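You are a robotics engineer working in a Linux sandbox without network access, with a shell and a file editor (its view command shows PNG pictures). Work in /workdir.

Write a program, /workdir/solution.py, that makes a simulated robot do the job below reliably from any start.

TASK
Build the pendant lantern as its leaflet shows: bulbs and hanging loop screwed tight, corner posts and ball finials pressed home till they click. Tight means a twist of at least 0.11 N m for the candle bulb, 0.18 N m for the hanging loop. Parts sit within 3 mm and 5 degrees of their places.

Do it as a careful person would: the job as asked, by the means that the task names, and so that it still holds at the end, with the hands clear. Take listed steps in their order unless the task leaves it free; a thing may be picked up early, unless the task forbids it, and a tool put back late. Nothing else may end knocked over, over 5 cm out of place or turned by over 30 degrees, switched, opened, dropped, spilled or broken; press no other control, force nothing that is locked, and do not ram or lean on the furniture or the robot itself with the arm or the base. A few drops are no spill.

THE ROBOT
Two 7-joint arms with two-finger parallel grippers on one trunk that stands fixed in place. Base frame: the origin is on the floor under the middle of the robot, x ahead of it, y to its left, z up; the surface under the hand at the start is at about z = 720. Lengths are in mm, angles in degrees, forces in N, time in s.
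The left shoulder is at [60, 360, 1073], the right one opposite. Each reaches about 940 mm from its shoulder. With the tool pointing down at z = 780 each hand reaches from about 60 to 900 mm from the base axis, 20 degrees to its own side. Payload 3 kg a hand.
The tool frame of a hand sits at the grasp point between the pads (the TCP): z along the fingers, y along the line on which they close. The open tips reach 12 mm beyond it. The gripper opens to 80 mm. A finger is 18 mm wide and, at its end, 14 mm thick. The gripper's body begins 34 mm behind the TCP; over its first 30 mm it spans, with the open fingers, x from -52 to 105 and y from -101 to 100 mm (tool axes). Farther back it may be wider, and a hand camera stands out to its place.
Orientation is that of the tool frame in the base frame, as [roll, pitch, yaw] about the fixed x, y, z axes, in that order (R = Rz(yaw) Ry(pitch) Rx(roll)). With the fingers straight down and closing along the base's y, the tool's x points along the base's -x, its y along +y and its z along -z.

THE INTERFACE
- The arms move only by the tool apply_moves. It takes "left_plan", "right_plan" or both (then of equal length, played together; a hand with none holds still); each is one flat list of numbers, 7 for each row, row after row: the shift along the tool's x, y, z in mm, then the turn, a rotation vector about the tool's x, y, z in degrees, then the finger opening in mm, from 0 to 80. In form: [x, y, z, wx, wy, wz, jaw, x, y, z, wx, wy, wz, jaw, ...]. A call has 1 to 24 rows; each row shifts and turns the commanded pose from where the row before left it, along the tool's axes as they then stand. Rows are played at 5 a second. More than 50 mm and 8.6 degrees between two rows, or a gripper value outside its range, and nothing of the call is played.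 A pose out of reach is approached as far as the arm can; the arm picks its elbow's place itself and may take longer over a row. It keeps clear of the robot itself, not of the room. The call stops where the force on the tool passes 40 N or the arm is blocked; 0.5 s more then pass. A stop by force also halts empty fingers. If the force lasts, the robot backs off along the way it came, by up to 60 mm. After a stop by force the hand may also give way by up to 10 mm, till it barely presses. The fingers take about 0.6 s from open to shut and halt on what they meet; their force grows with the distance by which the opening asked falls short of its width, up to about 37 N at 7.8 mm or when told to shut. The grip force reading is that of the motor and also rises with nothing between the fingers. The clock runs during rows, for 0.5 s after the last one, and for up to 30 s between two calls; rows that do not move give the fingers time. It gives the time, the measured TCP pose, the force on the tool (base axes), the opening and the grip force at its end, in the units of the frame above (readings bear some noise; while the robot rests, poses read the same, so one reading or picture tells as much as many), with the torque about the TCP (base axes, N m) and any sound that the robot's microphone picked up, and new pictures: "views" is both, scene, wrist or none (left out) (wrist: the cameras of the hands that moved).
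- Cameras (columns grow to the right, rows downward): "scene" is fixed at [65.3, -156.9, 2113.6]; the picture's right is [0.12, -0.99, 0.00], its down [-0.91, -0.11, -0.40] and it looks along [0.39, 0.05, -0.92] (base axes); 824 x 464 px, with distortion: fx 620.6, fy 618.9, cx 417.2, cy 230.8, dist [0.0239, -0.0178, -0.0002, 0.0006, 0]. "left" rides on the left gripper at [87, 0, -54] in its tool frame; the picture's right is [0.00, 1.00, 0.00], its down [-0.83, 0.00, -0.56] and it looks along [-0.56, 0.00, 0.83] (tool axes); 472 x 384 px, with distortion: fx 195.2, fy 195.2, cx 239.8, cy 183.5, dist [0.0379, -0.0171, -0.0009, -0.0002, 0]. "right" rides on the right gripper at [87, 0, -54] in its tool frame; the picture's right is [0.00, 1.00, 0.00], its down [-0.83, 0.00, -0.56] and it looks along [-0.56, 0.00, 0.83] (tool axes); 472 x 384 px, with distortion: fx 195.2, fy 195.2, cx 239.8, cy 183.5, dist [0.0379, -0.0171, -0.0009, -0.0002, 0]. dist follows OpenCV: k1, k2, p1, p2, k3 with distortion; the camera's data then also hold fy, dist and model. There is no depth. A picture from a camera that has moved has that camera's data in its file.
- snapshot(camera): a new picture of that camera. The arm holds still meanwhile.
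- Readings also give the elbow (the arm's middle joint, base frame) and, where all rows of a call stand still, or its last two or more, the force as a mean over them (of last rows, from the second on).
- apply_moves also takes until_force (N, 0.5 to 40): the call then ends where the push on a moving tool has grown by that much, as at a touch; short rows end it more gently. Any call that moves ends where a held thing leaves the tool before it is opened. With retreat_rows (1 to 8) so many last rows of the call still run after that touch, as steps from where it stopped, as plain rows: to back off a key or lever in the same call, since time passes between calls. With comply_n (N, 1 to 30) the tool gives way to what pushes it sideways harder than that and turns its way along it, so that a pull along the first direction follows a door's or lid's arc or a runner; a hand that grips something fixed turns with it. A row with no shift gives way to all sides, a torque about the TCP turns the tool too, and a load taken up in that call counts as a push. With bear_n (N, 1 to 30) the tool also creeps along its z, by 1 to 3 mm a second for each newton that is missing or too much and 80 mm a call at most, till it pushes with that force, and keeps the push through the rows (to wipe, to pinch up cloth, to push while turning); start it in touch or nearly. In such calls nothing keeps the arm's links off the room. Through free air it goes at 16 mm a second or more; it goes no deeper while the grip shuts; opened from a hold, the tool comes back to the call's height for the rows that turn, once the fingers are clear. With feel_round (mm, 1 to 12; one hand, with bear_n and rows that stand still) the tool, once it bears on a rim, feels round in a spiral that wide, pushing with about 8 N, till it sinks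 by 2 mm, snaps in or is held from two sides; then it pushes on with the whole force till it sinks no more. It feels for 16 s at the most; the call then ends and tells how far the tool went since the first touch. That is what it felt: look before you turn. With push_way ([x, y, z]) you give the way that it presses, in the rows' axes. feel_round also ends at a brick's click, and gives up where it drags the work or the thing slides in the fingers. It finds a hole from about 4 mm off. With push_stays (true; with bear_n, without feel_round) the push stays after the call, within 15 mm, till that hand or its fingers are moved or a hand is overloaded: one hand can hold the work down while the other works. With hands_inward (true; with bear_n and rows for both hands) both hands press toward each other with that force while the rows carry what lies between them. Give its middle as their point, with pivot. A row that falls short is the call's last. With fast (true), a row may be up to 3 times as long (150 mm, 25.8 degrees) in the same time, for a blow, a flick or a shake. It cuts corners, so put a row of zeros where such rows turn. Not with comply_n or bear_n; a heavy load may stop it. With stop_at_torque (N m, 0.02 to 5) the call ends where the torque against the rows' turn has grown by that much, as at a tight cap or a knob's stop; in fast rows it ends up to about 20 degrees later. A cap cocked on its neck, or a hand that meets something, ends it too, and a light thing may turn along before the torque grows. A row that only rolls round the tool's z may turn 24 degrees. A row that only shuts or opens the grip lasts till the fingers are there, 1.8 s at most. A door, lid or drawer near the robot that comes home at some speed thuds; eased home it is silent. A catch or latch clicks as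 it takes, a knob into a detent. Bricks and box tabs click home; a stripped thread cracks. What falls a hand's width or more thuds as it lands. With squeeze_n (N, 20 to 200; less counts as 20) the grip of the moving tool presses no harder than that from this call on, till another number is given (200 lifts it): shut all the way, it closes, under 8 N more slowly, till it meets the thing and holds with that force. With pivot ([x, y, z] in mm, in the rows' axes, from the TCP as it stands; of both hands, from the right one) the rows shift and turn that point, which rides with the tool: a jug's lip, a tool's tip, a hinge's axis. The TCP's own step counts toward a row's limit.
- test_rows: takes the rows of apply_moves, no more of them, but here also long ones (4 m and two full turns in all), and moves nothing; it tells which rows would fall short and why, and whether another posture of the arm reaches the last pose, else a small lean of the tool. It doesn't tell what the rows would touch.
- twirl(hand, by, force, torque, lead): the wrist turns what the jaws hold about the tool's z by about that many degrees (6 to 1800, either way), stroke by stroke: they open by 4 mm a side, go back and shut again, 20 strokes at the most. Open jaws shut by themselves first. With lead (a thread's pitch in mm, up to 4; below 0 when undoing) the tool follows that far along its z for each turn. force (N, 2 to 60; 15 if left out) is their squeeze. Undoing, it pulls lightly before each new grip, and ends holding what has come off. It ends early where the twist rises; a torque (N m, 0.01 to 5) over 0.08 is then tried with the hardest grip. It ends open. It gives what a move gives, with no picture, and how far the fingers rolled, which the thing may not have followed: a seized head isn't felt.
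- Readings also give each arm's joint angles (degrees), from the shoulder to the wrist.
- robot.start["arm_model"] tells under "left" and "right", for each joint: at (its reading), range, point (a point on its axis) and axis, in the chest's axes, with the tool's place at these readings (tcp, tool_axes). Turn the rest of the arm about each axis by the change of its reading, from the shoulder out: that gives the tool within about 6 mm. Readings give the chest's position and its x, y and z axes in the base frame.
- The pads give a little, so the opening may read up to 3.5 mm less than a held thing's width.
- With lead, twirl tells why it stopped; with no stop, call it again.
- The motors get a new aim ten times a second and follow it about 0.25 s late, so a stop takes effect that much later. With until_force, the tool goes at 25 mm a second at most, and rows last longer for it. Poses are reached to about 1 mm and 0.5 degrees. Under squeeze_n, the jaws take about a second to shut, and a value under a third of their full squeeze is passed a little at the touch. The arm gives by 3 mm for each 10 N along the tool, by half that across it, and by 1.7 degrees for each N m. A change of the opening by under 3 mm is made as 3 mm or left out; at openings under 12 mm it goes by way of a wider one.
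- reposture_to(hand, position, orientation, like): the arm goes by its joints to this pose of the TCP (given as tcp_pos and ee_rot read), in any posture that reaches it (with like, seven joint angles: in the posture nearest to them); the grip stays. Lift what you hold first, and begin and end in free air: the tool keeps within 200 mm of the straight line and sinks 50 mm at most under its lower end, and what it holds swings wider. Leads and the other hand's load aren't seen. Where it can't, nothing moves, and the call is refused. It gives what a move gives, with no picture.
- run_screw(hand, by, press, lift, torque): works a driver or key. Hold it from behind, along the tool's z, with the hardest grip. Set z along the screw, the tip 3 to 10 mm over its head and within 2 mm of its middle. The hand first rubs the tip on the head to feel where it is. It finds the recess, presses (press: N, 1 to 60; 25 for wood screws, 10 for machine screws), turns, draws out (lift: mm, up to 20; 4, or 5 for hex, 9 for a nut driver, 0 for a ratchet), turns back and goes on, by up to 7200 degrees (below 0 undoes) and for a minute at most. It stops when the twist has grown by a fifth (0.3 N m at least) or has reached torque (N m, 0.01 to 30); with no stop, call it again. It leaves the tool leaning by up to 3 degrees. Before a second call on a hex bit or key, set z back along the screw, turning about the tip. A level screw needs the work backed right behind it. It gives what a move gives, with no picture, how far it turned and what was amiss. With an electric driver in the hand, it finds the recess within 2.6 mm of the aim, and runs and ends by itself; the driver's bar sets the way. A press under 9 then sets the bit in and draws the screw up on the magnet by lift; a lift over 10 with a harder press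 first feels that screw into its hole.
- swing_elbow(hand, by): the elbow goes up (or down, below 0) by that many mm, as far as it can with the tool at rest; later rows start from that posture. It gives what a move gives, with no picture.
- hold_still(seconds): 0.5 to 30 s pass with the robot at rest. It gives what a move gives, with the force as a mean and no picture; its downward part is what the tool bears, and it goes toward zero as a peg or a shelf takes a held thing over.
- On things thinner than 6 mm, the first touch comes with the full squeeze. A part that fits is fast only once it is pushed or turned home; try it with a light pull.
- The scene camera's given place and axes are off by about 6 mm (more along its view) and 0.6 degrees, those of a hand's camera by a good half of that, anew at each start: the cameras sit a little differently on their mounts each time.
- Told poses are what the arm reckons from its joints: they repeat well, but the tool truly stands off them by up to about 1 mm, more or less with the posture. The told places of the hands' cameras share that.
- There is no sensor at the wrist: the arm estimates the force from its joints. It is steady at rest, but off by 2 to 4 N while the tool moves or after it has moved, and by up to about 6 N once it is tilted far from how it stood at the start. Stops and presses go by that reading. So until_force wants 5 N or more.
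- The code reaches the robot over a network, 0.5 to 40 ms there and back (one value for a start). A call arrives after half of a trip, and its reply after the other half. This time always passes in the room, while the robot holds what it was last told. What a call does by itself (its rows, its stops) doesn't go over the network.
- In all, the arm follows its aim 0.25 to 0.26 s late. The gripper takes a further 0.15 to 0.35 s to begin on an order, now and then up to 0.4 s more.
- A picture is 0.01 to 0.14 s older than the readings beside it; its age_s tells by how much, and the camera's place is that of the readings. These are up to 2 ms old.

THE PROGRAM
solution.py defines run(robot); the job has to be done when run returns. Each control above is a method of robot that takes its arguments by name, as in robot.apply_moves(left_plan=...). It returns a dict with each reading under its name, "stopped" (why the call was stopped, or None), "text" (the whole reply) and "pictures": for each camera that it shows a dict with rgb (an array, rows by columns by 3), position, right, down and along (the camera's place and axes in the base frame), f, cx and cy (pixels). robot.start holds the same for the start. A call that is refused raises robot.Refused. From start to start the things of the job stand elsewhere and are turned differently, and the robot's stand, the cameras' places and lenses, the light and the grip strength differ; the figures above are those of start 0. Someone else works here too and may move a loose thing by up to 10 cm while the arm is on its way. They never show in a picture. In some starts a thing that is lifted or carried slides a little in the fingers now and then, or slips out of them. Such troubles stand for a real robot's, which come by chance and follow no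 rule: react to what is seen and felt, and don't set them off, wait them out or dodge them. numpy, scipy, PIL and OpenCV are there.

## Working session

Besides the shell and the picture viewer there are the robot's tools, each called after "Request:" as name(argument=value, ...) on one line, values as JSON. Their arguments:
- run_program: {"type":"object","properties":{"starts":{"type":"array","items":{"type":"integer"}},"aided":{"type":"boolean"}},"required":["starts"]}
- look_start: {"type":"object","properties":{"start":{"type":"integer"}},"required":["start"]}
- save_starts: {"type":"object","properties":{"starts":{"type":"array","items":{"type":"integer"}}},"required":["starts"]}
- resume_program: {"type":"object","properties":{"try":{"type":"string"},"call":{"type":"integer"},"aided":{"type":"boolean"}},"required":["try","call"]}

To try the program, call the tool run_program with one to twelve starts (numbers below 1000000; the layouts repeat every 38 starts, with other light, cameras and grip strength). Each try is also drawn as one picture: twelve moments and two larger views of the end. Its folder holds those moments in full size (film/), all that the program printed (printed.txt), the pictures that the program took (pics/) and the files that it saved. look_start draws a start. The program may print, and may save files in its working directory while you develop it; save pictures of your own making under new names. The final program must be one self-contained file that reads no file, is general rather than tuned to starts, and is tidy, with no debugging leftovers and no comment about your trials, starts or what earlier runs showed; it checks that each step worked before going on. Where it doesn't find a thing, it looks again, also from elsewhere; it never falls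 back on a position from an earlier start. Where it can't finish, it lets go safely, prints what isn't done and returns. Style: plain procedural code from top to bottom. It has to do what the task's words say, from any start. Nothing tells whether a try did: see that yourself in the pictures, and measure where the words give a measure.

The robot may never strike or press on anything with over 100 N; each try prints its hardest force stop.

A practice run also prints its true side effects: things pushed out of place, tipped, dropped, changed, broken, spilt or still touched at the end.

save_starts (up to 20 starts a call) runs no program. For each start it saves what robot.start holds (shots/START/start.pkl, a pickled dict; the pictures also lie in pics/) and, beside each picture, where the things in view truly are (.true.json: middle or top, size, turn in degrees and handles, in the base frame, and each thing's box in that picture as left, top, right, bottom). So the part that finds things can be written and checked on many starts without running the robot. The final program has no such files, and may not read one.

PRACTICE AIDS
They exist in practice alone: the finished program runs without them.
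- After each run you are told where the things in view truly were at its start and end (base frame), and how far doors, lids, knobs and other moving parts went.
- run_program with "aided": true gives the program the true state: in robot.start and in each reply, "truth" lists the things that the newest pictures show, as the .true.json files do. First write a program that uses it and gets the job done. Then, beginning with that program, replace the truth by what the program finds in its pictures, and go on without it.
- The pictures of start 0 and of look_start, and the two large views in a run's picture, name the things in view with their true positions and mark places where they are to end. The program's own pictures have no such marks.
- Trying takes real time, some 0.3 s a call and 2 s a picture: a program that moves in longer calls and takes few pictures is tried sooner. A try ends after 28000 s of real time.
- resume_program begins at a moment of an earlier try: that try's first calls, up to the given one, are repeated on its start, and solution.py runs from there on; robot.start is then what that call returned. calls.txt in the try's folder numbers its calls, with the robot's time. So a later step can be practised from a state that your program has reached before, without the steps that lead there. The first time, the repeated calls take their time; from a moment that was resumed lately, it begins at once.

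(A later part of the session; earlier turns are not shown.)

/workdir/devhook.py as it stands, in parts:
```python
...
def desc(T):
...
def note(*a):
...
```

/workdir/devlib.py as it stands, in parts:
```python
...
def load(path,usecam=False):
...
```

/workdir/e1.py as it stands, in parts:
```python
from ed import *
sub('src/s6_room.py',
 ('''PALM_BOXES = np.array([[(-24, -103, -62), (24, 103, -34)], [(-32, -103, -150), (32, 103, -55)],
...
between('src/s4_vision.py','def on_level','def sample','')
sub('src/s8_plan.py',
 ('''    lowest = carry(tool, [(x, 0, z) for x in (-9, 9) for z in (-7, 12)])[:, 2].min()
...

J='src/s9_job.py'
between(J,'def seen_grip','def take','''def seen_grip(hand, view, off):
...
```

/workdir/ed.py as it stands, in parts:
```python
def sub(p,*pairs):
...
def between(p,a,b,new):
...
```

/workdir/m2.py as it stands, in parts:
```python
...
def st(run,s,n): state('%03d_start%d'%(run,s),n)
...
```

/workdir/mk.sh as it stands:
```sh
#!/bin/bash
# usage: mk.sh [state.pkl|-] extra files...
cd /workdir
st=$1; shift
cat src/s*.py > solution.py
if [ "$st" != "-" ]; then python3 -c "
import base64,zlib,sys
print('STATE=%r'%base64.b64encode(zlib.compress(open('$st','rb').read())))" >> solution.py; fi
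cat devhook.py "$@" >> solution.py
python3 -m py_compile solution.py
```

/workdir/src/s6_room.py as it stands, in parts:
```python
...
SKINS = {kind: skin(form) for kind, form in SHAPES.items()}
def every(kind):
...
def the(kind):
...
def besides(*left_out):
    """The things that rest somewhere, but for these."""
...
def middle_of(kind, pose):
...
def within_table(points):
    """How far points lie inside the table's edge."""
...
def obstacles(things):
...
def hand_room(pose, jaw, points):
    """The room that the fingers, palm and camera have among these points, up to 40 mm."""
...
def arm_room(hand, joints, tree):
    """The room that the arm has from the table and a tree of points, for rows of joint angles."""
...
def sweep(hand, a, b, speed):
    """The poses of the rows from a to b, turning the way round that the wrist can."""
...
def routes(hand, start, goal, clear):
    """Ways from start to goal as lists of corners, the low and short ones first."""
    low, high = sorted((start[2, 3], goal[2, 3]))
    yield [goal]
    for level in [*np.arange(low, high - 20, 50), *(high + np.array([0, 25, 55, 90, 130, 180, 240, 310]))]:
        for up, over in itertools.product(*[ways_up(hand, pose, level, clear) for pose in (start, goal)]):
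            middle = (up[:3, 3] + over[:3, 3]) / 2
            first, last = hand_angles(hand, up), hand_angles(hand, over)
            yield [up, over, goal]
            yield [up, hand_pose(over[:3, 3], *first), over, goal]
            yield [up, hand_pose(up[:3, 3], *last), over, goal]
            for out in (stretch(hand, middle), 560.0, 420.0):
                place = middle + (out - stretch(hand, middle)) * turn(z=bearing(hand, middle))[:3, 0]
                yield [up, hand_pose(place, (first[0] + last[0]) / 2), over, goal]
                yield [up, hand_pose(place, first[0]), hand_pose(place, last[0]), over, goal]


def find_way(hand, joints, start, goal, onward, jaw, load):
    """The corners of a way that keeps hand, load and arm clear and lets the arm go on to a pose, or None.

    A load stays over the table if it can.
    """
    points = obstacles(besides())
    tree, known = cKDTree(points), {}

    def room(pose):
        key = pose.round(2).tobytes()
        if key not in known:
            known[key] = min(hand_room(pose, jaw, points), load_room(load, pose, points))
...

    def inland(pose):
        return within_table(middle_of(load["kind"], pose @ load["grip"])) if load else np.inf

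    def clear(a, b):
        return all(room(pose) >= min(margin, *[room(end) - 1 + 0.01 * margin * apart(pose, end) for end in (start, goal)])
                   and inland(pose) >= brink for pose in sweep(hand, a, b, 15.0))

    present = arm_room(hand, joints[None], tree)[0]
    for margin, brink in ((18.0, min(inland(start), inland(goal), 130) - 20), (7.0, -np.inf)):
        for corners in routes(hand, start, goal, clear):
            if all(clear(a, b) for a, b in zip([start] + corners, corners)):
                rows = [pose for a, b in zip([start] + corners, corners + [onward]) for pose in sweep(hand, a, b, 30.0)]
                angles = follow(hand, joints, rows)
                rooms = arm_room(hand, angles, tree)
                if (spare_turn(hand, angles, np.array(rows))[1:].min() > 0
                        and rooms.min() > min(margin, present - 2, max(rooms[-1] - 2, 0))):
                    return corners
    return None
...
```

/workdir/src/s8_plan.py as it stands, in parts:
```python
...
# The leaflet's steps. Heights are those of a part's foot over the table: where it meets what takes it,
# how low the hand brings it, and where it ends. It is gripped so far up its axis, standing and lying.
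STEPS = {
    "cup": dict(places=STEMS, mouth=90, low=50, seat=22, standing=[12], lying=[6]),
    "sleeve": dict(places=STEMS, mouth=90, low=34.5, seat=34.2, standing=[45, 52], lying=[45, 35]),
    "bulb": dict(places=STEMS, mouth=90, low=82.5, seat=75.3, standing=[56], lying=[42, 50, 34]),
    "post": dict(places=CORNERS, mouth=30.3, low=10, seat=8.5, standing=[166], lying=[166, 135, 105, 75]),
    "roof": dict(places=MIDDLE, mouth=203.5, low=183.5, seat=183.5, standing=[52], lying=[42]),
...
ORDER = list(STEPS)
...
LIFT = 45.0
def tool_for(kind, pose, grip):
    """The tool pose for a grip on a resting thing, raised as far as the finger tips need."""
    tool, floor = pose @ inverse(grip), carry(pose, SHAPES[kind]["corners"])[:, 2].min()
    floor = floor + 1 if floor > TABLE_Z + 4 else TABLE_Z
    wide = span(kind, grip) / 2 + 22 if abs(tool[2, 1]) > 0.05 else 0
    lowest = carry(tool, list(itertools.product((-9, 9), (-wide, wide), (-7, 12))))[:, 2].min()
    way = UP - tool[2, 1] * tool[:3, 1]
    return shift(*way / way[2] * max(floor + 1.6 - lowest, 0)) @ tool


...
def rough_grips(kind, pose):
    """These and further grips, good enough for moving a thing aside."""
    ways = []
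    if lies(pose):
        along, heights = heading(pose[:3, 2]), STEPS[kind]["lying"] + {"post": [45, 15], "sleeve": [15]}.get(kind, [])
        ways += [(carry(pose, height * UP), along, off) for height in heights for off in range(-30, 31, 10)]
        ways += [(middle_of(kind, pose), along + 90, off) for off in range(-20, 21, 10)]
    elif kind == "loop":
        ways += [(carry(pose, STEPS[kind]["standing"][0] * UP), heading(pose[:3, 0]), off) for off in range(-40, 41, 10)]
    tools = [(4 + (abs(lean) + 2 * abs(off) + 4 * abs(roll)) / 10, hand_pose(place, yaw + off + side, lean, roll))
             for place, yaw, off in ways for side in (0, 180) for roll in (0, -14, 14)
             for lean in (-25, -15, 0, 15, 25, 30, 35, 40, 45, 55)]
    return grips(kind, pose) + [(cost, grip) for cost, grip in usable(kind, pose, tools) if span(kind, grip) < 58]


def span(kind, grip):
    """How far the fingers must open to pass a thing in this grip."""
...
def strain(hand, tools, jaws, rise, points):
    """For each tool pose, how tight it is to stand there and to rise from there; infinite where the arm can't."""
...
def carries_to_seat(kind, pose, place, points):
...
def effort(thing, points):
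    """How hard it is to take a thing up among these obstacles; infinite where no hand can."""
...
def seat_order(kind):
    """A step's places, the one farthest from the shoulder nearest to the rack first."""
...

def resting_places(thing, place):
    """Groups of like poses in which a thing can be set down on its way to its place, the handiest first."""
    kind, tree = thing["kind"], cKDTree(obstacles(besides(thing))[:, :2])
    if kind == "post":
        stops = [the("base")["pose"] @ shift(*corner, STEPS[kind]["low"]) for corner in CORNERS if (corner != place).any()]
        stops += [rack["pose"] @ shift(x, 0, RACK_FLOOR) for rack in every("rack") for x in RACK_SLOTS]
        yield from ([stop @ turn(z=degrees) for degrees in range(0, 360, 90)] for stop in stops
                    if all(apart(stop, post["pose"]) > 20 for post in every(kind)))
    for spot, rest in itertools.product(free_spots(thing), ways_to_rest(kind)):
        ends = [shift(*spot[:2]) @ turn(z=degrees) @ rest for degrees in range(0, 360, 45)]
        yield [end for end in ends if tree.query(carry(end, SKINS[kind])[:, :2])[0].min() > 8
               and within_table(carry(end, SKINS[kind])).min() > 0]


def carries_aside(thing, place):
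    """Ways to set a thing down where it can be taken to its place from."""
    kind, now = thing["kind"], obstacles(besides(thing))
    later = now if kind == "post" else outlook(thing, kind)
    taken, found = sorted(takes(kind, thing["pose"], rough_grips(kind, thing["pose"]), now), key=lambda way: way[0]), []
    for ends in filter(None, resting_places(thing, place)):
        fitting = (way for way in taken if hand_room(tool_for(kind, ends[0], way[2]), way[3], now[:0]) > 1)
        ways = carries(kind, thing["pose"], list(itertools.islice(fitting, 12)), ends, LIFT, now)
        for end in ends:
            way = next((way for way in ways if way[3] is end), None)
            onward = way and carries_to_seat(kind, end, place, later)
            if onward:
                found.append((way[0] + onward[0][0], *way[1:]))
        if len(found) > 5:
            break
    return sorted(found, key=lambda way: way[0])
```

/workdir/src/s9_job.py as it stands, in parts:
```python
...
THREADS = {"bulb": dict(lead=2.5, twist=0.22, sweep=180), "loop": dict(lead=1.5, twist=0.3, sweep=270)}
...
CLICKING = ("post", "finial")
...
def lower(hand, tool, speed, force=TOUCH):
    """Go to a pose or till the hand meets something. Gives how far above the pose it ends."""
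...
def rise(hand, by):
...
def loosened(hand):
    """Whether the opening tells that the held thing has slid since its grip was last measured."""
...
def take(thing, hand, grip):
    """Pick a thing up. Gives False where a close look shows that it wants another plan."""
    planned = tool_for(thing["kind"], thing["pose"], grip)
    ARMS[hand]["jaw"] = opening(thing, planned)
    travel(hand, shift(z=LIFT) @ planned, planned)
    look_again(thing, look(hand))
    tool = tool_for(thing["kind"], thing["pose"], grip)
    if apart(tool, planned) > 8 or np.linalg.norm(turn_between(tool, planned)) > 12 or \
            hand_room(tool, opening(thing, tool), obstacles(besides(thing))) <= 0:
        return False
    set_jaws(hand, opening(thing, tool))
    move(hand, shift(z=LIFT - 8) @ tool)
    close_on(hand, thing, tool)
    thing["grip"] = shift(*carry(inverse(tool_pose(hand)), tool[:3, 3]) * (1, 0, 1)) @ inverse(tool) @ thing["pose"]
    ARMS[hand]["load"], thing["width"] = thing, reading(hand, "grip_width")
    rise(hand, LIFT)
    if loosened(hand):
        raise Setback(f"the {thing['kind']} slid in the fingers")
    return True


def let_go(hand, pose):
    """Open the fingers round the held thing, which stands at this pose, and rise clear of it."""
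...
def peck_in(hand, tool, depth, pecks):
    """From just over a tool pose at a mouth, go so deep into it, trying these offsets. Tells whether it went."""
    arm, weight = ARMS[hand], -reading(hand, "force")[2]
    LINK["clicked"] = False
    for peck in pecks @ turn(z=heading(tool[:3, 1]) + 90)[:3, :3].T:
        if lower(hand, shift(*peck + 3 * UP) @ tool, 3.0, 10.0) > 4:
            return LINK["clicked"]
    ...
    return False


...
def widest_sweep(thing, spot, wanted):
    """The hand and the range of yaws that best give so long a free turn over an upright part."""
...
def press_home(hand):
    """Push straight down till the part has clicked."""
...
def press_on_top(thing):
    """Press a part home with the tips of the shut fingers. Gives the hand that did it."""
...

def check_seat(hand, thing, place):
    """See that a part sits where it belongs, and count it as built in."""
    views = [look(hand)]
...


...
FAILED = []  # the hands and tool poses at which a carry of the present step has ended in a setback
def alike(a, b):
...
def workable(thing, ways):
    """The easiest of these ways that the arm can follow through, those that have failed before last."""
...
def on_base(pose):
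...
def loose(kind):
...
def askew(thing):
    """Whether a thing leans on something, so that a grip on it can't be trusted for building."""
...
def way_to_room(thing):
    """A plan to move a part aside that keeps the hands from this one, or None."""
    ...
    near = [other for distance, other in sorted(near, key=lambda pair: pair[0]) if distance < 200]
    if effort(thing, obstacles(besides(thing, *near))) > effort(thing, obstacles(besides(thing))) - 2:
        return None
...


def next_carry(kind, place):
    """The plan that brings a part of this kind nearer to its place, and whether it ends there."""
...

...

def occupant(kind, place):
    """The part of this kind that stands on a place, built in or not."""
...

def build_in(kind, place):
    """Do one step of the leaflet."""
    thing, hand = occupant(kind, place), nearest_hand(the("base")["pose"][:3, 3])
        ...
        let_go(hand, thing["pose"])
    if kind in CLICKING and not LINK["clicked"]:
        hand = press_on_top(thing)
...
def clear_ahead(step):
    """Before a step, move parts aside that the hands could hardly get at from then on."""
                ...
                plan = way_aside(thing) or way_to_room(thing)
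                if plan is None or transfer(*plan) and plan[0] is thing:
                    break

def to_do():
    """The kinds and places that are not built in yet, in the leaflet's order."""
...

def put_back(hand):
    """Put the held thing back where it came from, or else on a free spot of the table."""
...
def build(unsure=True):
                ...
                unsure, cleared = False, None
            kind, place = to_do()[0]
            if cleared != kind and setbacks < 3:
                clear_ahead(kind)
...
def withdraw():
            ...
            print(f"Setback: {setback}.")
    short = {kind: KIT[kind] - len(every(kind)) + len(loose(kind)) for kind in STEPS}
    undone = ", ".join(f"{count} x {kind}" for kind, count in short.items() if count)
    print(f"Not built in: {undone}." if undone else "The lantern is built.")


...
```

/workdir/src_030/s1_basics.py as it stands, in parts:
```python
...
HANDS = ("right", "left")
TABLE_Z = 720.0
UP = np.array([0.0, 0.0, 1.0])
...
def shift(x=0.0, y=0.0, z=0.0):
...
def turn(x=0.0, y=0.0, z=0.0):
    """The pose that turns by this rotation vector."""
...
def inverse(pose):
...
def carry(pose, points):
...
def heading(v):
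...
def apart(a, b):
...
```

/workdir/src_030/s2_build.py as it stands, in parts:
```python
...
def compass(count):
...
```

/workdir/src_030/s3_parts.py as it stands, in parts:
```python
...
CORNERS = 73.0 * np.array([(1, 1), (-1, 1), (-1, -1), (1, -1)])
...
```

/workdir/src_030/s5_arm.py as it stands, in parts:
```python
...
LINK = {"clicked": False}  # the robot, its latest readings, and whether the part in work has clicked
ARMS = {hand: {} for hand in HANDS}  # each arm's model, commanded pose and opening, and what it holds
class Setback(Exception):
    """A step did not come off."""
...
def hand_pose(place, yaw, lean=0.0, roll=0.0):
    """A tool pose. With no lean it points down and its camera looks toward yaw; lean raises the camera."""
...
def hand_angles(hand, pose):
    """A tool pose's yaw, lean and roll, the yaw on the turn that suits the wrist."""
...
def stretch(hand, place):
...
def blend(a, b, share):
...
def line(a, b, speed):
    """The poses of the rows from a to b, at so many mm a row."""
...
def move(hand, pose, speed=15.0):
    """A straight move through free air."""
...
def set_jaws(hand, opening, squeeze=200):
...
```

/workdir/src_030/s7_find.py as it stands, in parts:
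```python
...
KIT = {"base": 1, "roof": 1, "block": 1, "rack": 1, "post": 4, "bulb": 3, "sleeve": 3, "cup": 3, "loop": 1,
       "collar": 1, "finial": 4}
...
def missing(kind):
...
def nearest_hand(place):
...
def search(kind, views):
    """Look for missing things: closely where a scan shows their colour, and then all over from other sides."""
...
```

View /workdir/v/a.png

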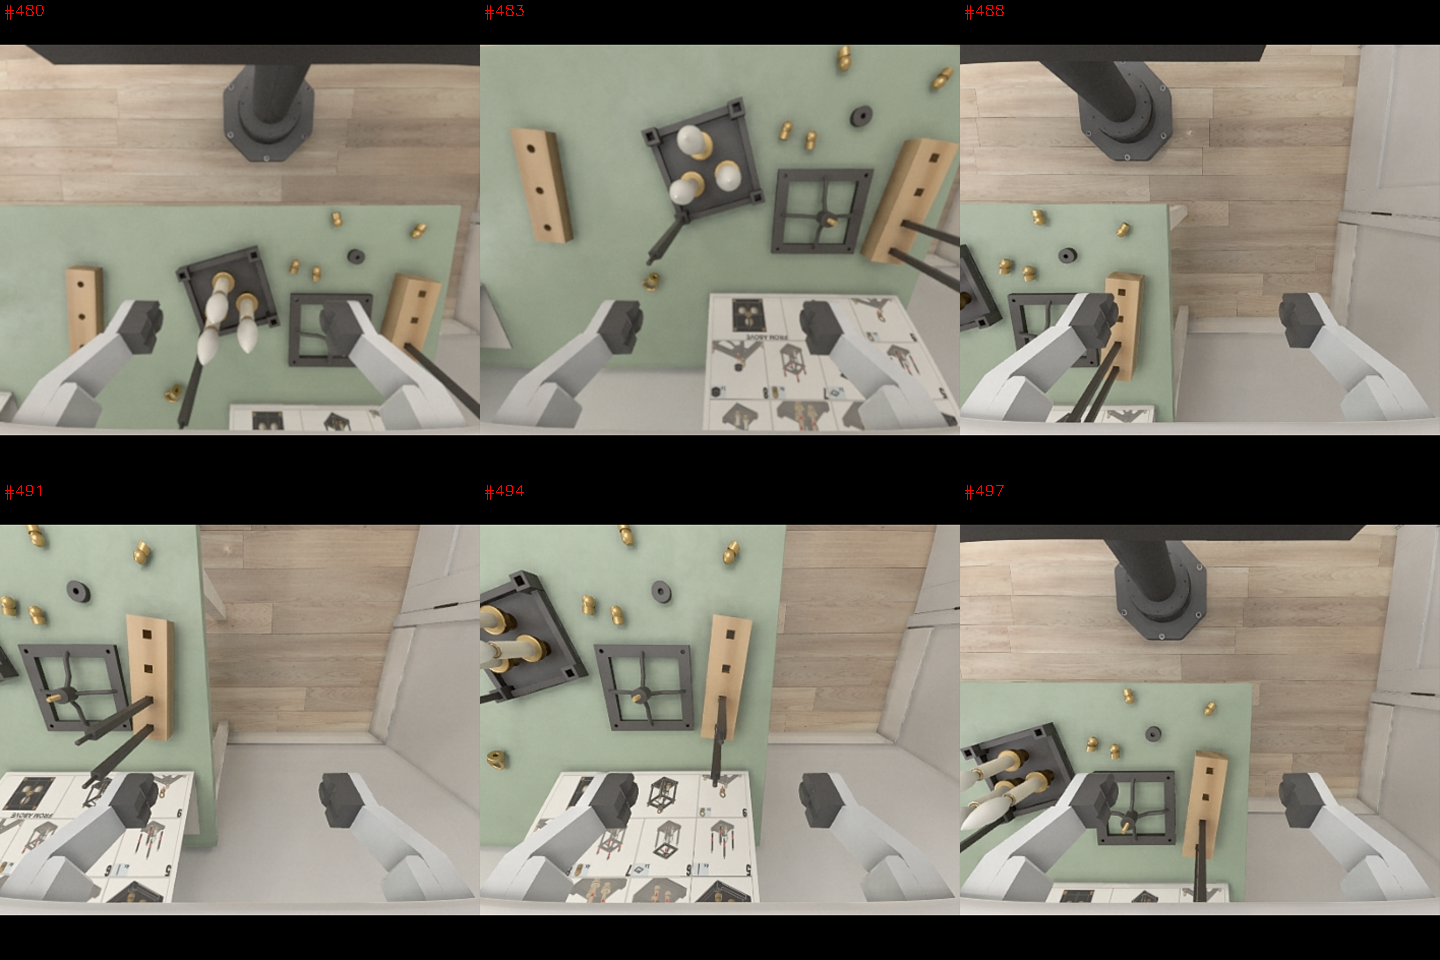

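```bash
cd /workdir; cat > e2.py <<'E'
from ed import *
sub('src/s6_room.py',
 ('for out in (stretch(hand, middle), 560.0, 420.0):','for out in (stretch(hand, middle), 560.0, 680.0, 420.0):'),
 ('A load stays over the table if it can.','A load keeps away from the table\'s edges if it can.'))
between('src/s6_room.py','    def inland(pose)','        for corners in routes','''    def inland(pose):
        return within_table(middle_of(load["kind"], pose @ load["grip"])) if load else np.inf

    def keeps(measure, poses, wanted, slack, growth):
        limits = [(end, measure(end) - slack) for end in (start, goal)]
        return all(measure(pose) >= min(wanted, *[least + growth * apart(pose, end) for end, least in limits]) for pose in poses)

    def clear(a, b):
        poses = sweep(hand, a, b, 15.0)
        return keeps(inland, poses, *brink) and keeps(room, poses, margin, 1, 0.01 * margin)

    present = arm_room(hand, joints[None], tree)[0]
    for margin, brink in [(18.0, (130, 25, 0.2)), (12.0, (130, 25, 0)), (7.0, (-np.inf, 0, 0))][::1 if load else 2]:
''')
sub('src/s6_room.py',('''        limits = [(end, measure(end) - slack) for end in (start, goal)]
        return all(measure(pose) >= min(wanted, *[least + growth * apart(pose, end) for end, least in limits]) for pose in poses)
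''','''        limits = [(end[:3, 3], measure(end) - slack) for end in (start, goal)]
        return all(measure(pose) >= min(wanted, *[least + np.linalg.norm((pose[:3, 3] - end) * growth) for end, least in limits])
                   for pose in poses)
'''),('(130, 25, 0.2)','(130, 20, (0.25, 0.25, 0))'))
sub('src/s8_plan.py',
 ('''        stops = [the("base")["pose"] @ shift(*corner, STEPS[kind]["low"]) for corner in CORNERS if (corner != place).any()]
        stops += [rack''','''        stops = [rack'''),
 ('def resting_places(thing, place)','def resting_places(thing)'),('resting_places(thing, place))','resting_places(thing))'),
 ('''for height in heights for off in range(-30, 31, 10)]''','''for height in heights
                 for off in ([0] if kind == "post" else range(-30, 31, 10))]'''))
J='src/s9_job.py'
between(J,'def next_carry','def occupant','''def next_carry(kind, places):
    """The plan that brings a part of this kind nearer to one of these places, if it can be to the first."""
    def ways_to(thing, place):
        return [] if askew(thing) else carries_to_seat(kind, thing["pose"], place, obstacles(besides(thing)))

    def plans():
        for ways, thing in choices:
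            yield workable(thing, ways)
            yield workable(thing, carries_aside(thing, places[0]))
        for _, thing in choices:
            yield from (workable(thing, ways_to(thing, place)) for place in places[1:])
            yield way_to_room(thing)

    choices = sorted(((ways_to(thing, places[0]), thing) for thing in loose(kind)),
                     key=lambda choice: (not on_base(choice[1]["pose"]), choice[0][0][0] if choice[0] else np.inf))
    plan = next(filter(None, plans()), None)
    if plan is None:
        FAILED.clear()
        raise Setback(f"no {kind} is within reach" if choices else f"no {kind} is to be seen")
    return plan


def bring(kind, places):
    """Get a part of this kind onto one of these places. Gives it and the hand that still holds it."""
    for _ in range(8):
        thing, hand, grip, end = next_carry(kind, places)
        if transfer(thing, hand, grip, end) and on_base(end):
            return thing, hand
    raise Setback(f"no {kind} could be brought to its place")


''')
between(J,'def occupant','    if kind in CLICKING and','''def stands_on(thing, place):
    """Whether a part stands on this place, pushed home or not."""
    at, step = inverse(the("base")["pose"]) @ thing["pose"], STEPS[thing["kind"]]
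    return at[2, 2] > 0.97 and np.allclose(at[:2, 3], place, atol=6) and step["seat"] - 8 < at[2, 3] < step["low"] + 5


def build_in(kind, places):
    """Build in one part of this kind, at one of these places."""
    thing = next((thing for thing in loose(kind) for place in places if stands_on(thing, place)), None)
    hand = nearest_hand(the("base")["pose"][:3, 3])
    if thing is None:
        thing, hand = bring(kind, places)
        if kind == "post" and ARMS[hand]["aim"][2, 2] < -0.6:
            press_home(hand)
        let_go(hand, thing["pose"])
''')
sub(J,('''    check_seat(hand, thing, place)
''','''    check_seat(hand, thing, min(places, key=lambda place: apart(the("base")["pose"] @ shift(*place), thing["pose"])))
'''),
('''    LINK["clicked"] = False
    for peck''','''    for peck'''),
('''    rise(hand, LIFT)
    if loosened(hand):''','''    rise(hand, LIFT)
    LINK["clicked"] = False
    if loosened(hand):'''),
('''            kind, place = to_do()[0]
''','''            kind = to_do()[0]
'''),('build_in(kind, place)\n            setbacks','build_in(kind, open_places(kind))\n            setbacks'))
between(J,'def to_do','def put_back','''def open_places(kind):
    taken = [thing["seat"][:2, 3] for thing in every(kind) if thing["seat"] is not None]
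    return [place for place in seat_order(kind) if not any(np.allclose(place, other) for other in taken)]


def to_do():
    """The kind of each part that is not built in yet, in the leaflet's order."""
    return [kind for kind in ORDER for _ in range(missing(kind) + len(loose(kind)))]


''')
sub(J,('''    short = {kind: KIT[kind] - len(every(kind)) + len(loose(kind)) for kind in STEPS}
    undone = ", ".join(f"{count} x {kind}" for kind, count in short.items() if count)
    print(f"Not built in: {undone}." if undone else "The lantern is built.")
''','''    print(f"Not built in: {', '.join(to_do())}." if to_do() else "The lantern is built.")
'''))
E
python3 e2.py && ./mk.sh - && python3 lint.py | grep -v "unused local"
cat > tplan.py <<'E'
# offline dry run of the plans: tplan.py RUN START...
exec(open('/workdir/m2.py').read())
import sys,re
def lam(g): return round(hand_angles('left',inverse(g))[1])
def transfer(thing,hand,grip,end):
    k=thing['kind'];pick=thing['pose']@inverse(grip)
    c=strain(hand,[pick],[span(k,grip)+6],LIFT,obstacles(besides(thing)))[0]
    if on_base(end): out.append('%s %s%d:%.0f'%(k[:2],hand[0],lam(grip),c))
    else: out.append('ASIDE %s %s>%s %s%s:%.0f'%(k,thing['pose'][:2,3].round().astype(int),end[:2,3].round().astype(int),hand[0],hand_angles(hand,pick).round().astype(int),c))
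    thing['pose']=end;return True
class Found(Exception): pass
def travel(hand,goal,onward=None): raise Found(hand[0]+'%d'%round(hand_angles(hand,goal)[1]))
run_=int(sys.argv[1])
for n in map(int,sys.argv[2:]):
    first=int(re.search(r'CHECKPOINT (\d+) surveyed',open('/workdir/runs/%03d_start%d/trace.txt'%(run_,n)).read())[1])
    st(run_,n,first);t0=time.time()
    out=['start %d base %s'%(n,the('base')['pose'][:2,3].round())];cleared=None
    try:
      while to_do():
        k=to_do()[0]
        if cleared!=k: clear_ahead(k);cleared=k
        places=open_places(k);t,h=bring(k,places)
        pl=min(places,key=lambda p:apart(the('base')['pose']@shift(*p),t['pose']))
        if k=='finial':
            try: press_on_top(t)
            except Found as e: out[-1]+='p'+str(e)
        if k in THREADS:
            h,a,b=widest_sweep(t,carry(t['pose'],STEPS[k]['standing'][0]*UP),THREADS[k]['sweep']);out[-1]+='s%s%d'%(h[0],b-a)
        t['seat']=shift(*pl,STEPS[k]['seat']);t['pose']=the('base')['pose']@t['seat']
    except Setback as e: out.append('FAIL %s %s'%(e,[x['pose'][:2,3].round() for x in loose(k)]))
    print('|'.join(out),'t%.0f'%(time.time()-t0),flush=True)
E
(timeout 560 python3 tplan.py 30 3 16 17 5 7 8 > o1.txt 2>&1 &) ; timeout 560 python3 tplan.py 30 9 11 15 10 18 19 > o2.txt 2>&1; sleep 5; cat o1.txt o2.txt
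```

```text
undefined restore STATE
unused {'time', 'core', 'skin'}
start 3 base [702. -58.]|ASIDE collar [ 620 -298]>[ 580 -430] r[75  0  0]:2|ASIDE collar [ 580 -430]>[ 580 -430] r[150   0   0]:2|ASIDE collar [ 580 -430]>[ 580 -430] r[150   0   0]:2|ASIDE collar [ 580 -430]>[ 580 -430] r[150   0   0]:2|cu r0:2|cu r0:2|cu l-25:6|ASIDE collar [ 580 -430]>[ 580 -430] r[150   0   0]:2|ASIDE collar [ 580 -430]>[ 580 -430] r[150   0   0]:2|ASIDE collar [ 580 -430]>[ 580 -430] r[150   0   0]:2|ASIDE collar [ 580 -430]>[ 580 -430] r[150   0   0]:2|sl r0:1|sl r0:2|sl r15:2|ASIDE loop [ 887 -126]>[ 697 -270] r[199  30   0]:7|bu r90:2sr180|ASIDE bulb [ 947 -292]>[ 600 -228] r[170  28   0]:4|bu r75:2sr180|ASIDE collar [ 580 -430]>[ 580 -430] r[-15   0   0]:2|ASIDE collar [ 580 -430]>[ 580 -430] r[-15   0   0]:2|ASIDE collar [ 580 -430]>[ 580 -430] r[-15   0   0]:2|ASIDE collar [ 580 -430]>[ 580 -430] r[-15   0   0]:2|ASIDE collar [ 580 -430]>[ 580 -430] r[-15   0   0]:2|ASIDE collar [ 580 -430]>[ 580 -430] r[-15   0   0]:2|ASIDE collar [ 580 -430]>[ 580 -430] r[-15   0   0]:2|ASIDE collar [ 580 -430]>[ 580 -430] r[-15   0   0]:2|FAIL no bulb could be brought to its place [array([ 725., -452.])] t337
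start 16 base [685.  66.]|cu l0:2|cu r25:6|ASIDE bulb [ 935 -137]>[ 590 -380] r[180  30 -14]:7|cu r35:5|sl r0:2|sl r0:2|sl r0:2|bu r-55:3sl180|bu r90:2sr180|bu r90:3sr180|po l0:2|po l0:2|po l0:2|po l0:2|ro l0:2|fi r90:2pr0|fi l90:3pl0|fi l120:3pr0|fi r120:5pl0|co r0:2|lo r-55:5sr270 t148
/workdir/src/s8_plan.py:33: RuntimeWarning: divide by zero encountered in divide
  return shift(*way / way[2] * max(floor + 1.6 - lowest, 0)) @ tool
/workdir/src/s8_plan.py:33: RuntimeWarning: invalid value encountered in divide
  return shift(*way / way[2] * max(floor + 1.6 - lowest, 0)) @ tool
/workdir/src/s8_plan.py:33: RuntimeWarning: invalid value encountered in matmul
  return shift(*way / way[2] * max(floor + 1.6 - lowest, 0)) @ tool
start 9 base [725.  -4.]|cu l0:2|cu r0:3|cu r15:6|sl r0:1|sl r0:2|sl r0:2|ASIDE loop [867 -50]>[576 -14] r[210  30   0]:13|bu r90:2sr180|bu r90:3sr180|bu r105:3sr180|po l35:2|po l0:2|po l0:2|po l0:2|ro l0:2|fi r75:2pr12|fi l90:2pl0|fi l105:3pr0|fi r-35:10pr0|co r-15:3|lo l-55:5sr270 t150
start 11 base [715. -47.]|cu r0:2|cu r0:3|cu r35:5|sl r0:1|sl r0:2|sl r0:2|bu r90:2sr180|bu r90:13sr180|bu r90:6sr180|ASIDE loop [ 865 -129]>[ 664 -234] r[ 54 -27   0]:12|po l35:3|po l15:2|po l0:2|po l0:1|ro l0:2|fi r90:2pr0|fi l75:4pl-12|fi l120:8pr0|ASIDE finial [828 112]>[650 140] l[-206   45    0]:11|fi l90:2pr0|co r-15:3|lo r90:3sr270 t166
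start 15 base [ 616. -171.]|cu r0:2|cu r0:2|cu r0:2|sl r0:2|sl r0:2|sl r0:4|bu r-70:2sr180|bu r90:5sr180|ASIDE bulb [ 857 -239]>[ 680 -308] r[177   0   0]:3|bu r90:2sr180|po r0:4|po l0:2|po l0:2|po l0:1|ro l0:2|fi r-90:2pr0|fi l90:3pr0|fi l105:4pr0|fi l120:6pr0|co r0:2|ASIDE loop [ 470 -157]>[476 -34] l[-20 -15   0]:2|lo l-55:5sr270 t154
```

```bash
cd /workdir; pkill -f tplan.py; cat o1.txt | tail -n +3 | cut -c1-700; cat > e3.py <<'E'
from ed import *
sub('src/s8_plan.py',
 ('''    way = UP - tool[2, 1] * tool[:3, 1]
    return shift(*way / way[2] * max(floor + 1.6 - lowest, 0)) @ tool
''','''    way = UP - tool[2, 1] * tool[:3, 1]
    return shift(*way / max(way[2], 0.1) * max(floor + 1.6 - lowest, 0)) @ tool
'''),
 ('''        ways += [(middle_of(kind, pose), along + 90, off) for off in range(-20, 21, 10)]
''','''        ways += [(middle_of(kind, pose), along + 90, off) for off in range(-20, 21, 10)]
        ways += [(middle_of(kind, pose) + side * turn(z=along)[:3, 1], along + 90, 0) for side in (-4, 4)]
'''))
open('src/s8_plan.py','a').write('''

def pushes(thing):
    """The ways to push a thing into the open with the shut fingers, the best first: (cost, hand, from, to)."""
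    own, points, found = carry(thing["pose"], SKINS[thing["kind"]]), obstacles(besides(thing)), []
    tree, middle = cKDTree(points), middle_of(thing["kind"], thing["pose"])
    for way in compass(16):
        rooms = [tree.query(own + out * way)[0].min() for out in (0, 8, 20, 40)]
        if min(rooms) < min(rooms[0] - 1, 5) or within_table(middle + 40 * way) < min(within_table(middle), 80):
            continue
        later = min(effort({**thing, "pose": shift(*40 * way) @ thing["pose"]}, points), 60 - min(rooms[-1], 20))
        across, starts, costs = np.cross(UP, way), [], []
        for height, side, yaw, lean in itertools.product(np.linspace(own[:, 2].min() + 2, own[:, 2].max() - 5, 3), (0, -0.35, 0.35),
                                                         range(0, 360, 90), (0, 30, -20)):
            place = [*(middle + side * np.ptp(own @ across) * across)[:2], height + 12 + abs(lean) / 10]
            tools = (hand_pose(place - back * way, heading(way) + yaw, lean) for back in itertools.count(0, 2))
            starts.append(next(tool for tool in tools if hand_room(tool, 0, own) > 2 or apart(tool, shift(*place)) > 130))
            costs.append(later + (height - TABLE_Z) / 4 + 12 * abs(side) + abs(lean) / 10)
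        ends = [shift(*40 * way) @ start for start in starts]
        for hand in HANDS:
            totals = (costs + strain(hand, starts, [0] * len(starts), LIFT, np.vstack([points, own]))
                      + strain(hand, ends, [0] * len(ends), LIFT, points))
            found += [(total, hand, start, end) for total, start, end in zip(totals, starts, ends)
                      if total < np.inf and all(hand_room(tool, 0, points) > 1 for tool in line(start, end, 10.0))]
    return sorted(found, key=lambda way: way[0])
''')
J='src/s9_job.py'
sub(J,('*near))) > effort','*near))) >= effort'),
('''    plan = next(filter(None, plans()), None)
    if plan is None:
        FAILED.clear()
''','''    plan = next(filter(None, plans()), None)
    if plan is None:
        for _, thing in choices:
            push_out(thing)
        FAILED.clear()
'''),
('''                if plan is None or transfer''','''                if plan is None and effort(thing, obstacles(besides(thing))) == np.inf:
                    push_out(thing)
                if plan is None or transfer'''),
('''def next_carry''','''def push_out(thing):
    """Push a thing that can't be gripped into the open, if there is a way. It then has to be looked for anew."""
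    for _, hand, start, end in pushes(thing):
        if not any(hand == was and alike(start, pose) for was, pose in FAILED):
            note('PUSH', thing["kind"], hand, desc(thing["pose"]), start[:3, 3], hand_angles(hand, start), end[:3, 3])
            FAILED.append((hand, start))
            ARMS[hand]["jaw"] = 14.0
            travel(hand, shift(z=LIFT) @ start, start)
            set_jaws(hand, 0)
            if lower(hand, start, 4.0) < 4:
                lower(hand, end, 2.0, 10.0)
                move(hand, blend(ARMS[hand]["aim"], start, 0.1), 2.0)
            rise(hand, LIFT)
            raise Setback(f"a {thing['kind']} had to be pushed into the open")


def next_carry'''))
sub('tplan.py',('class Found','''def push_out(thing):
    t1=time.time();p=pushes(thing)
    if p:
        c,h,a,b=p[0];out.append('PUSH %s %s %.0f %s %s %s %s n%d t%.0f'%(thing['kind'],middle_of(thing['kind'],thing['pose']).round(),c,h,a[:3,3].round(),hand_angles(h,a).round(),(b-a)[:2,3].round(),len(p),time.time()-t1))
        thing['pose']=b@inverse(a)@thing['pose'];raise Pushed()
    out.append('NOPUSH %s %s'%(thing['kind'],thing['pose'][:2,3].round()))
class Pushed(Exception): pass
class Found'''),('''        if cleared!=k: clear_ahead(k);cleared=k
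        places=open_places(k);t,h=bring(k,places)
''','''        try:
            if cleared!=k: clear_ahead(k);cleared=k
            places=open_places(k);t,h=bring(k,places)
        except Pushed: continue
'''))
E
python3 e3.py; (timeout 1500 python3 tplan.py 30 3 5 7 8 > o1.txt 2>&1 &) ; timeout 570 python3 tplan.py 30 17 10 18 > o2.txt 2>&1;  cat o1.txt o2.txt
```

```text
/workdir/src/s8_plan.py:33: RuntimeWarning: divide by zero encountered in divide
  return shift(*way / way[2] * max(floor + 1.6 - lowest, 0)) @ tool
/workdir/src/s8_plan.py:33: RuntimeWarning: invalid value encountered in divide
  return shift(*way / way[2] * max(floor + 1.6 - lowest, 0)) @ tool
/workdir/src/s8_plan.py:33: RuntimeWarning: invalid value encountered in matmul
  return shift(*way / way[2] * max(floor + 1.6 - lowest, 0)) @ tool
start 3 base [702. -58.]|PUSH bulb [ 688. -432.  735.] 20 right [ 697. -410.  759.] [67. -0.  0.] [-15. -37.] n622 t30|cu r0:2|cu r0:2|cu l-25:6|sl r0:1|sl r0:2|sl r15:2|ASIDE loop [ 887 -126]>[ 537 -370] r[199  30   0]:6|bu r90:2sr180|bu r75:3sr180|ASIDE bulb [ 947 -292]>[ 610 -460] r[170  28   0]:4|bu r90:2sr180|po l35:3|po l15:3|po l0:2|po l0:1|ro l0:2|fi r75:3pr0|fi l90:2pr12|fi l75:2pr0|fi l75:4pr0|co r0:2|lo r-55:5sr270 t225
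start 5 base [627.  -9.]|cu r0:2|cu r0:2|cu r15:2|sl r0:2|sl r0:2|sl r0:3|bu r75:3sr180|bu r75:5sr180|ASIDE bulb [ 574 -158]>[ 590 -160] r[-18  15   0]:3|bu r90:2sr180|po l0:2|po l0:2|po l0:1|po l0:1|ro l0:2|fi r-90:2pr0|fi l-90:4pl0|fi l90:4pr0|fi l105:3pr0|co r0:2|lo r90:4sr270 t176
start 17 base [743.  14.]|PUSH bulb [ 705. -414.  735.] 21 right [ 716. -387.  759.] [67. -0.  0.] [-15. -37.] n112 t7|cu r0:2|cu l0:2|cu l0:2|sl r0:1|sl l0:1|sl r0:2|bu r90:3sr180|bu r-70:4sl180|ASIDE bulb [832 -85]>[ 610 -140] r[107   0 -14]:3|bu r75:2sr180|po l25:2|po l15:2|po l0:2|po l0:1|ro l0:2|fi r90:2pr12|fi l-90:2pl-12|fi l90:3pr0|fi l65:7pl0|co l0:2|lo r90:2sl270 t196
start 10 base [675.   0.]|cu r0:2|cu l0:2|cu r15:5|sl r0:1|sl l0:1|sl r15:2|ASIDE finial [809  12]>[ 486 -230] r[225  15   0]:9|bu r-45:4sr180|bu r90:2sr180|bu r75:5sr180|po l15:2|po l0:2|po l0:1|po l0:1|ro l0:1|fi r90:2pr0|fi l90:2pl0|fi r-90:2pr0|fi l90:4pr0|co r-15:4|lo l-55:6sr270 t189
```

```bash
cd /workdir; pkill -f tplan.py; ./mk.sh - && python3 lint.py | grep -v "unused local"
```

```text
undefined restore STATE
unused {'core', 'skin', 'time'}
```

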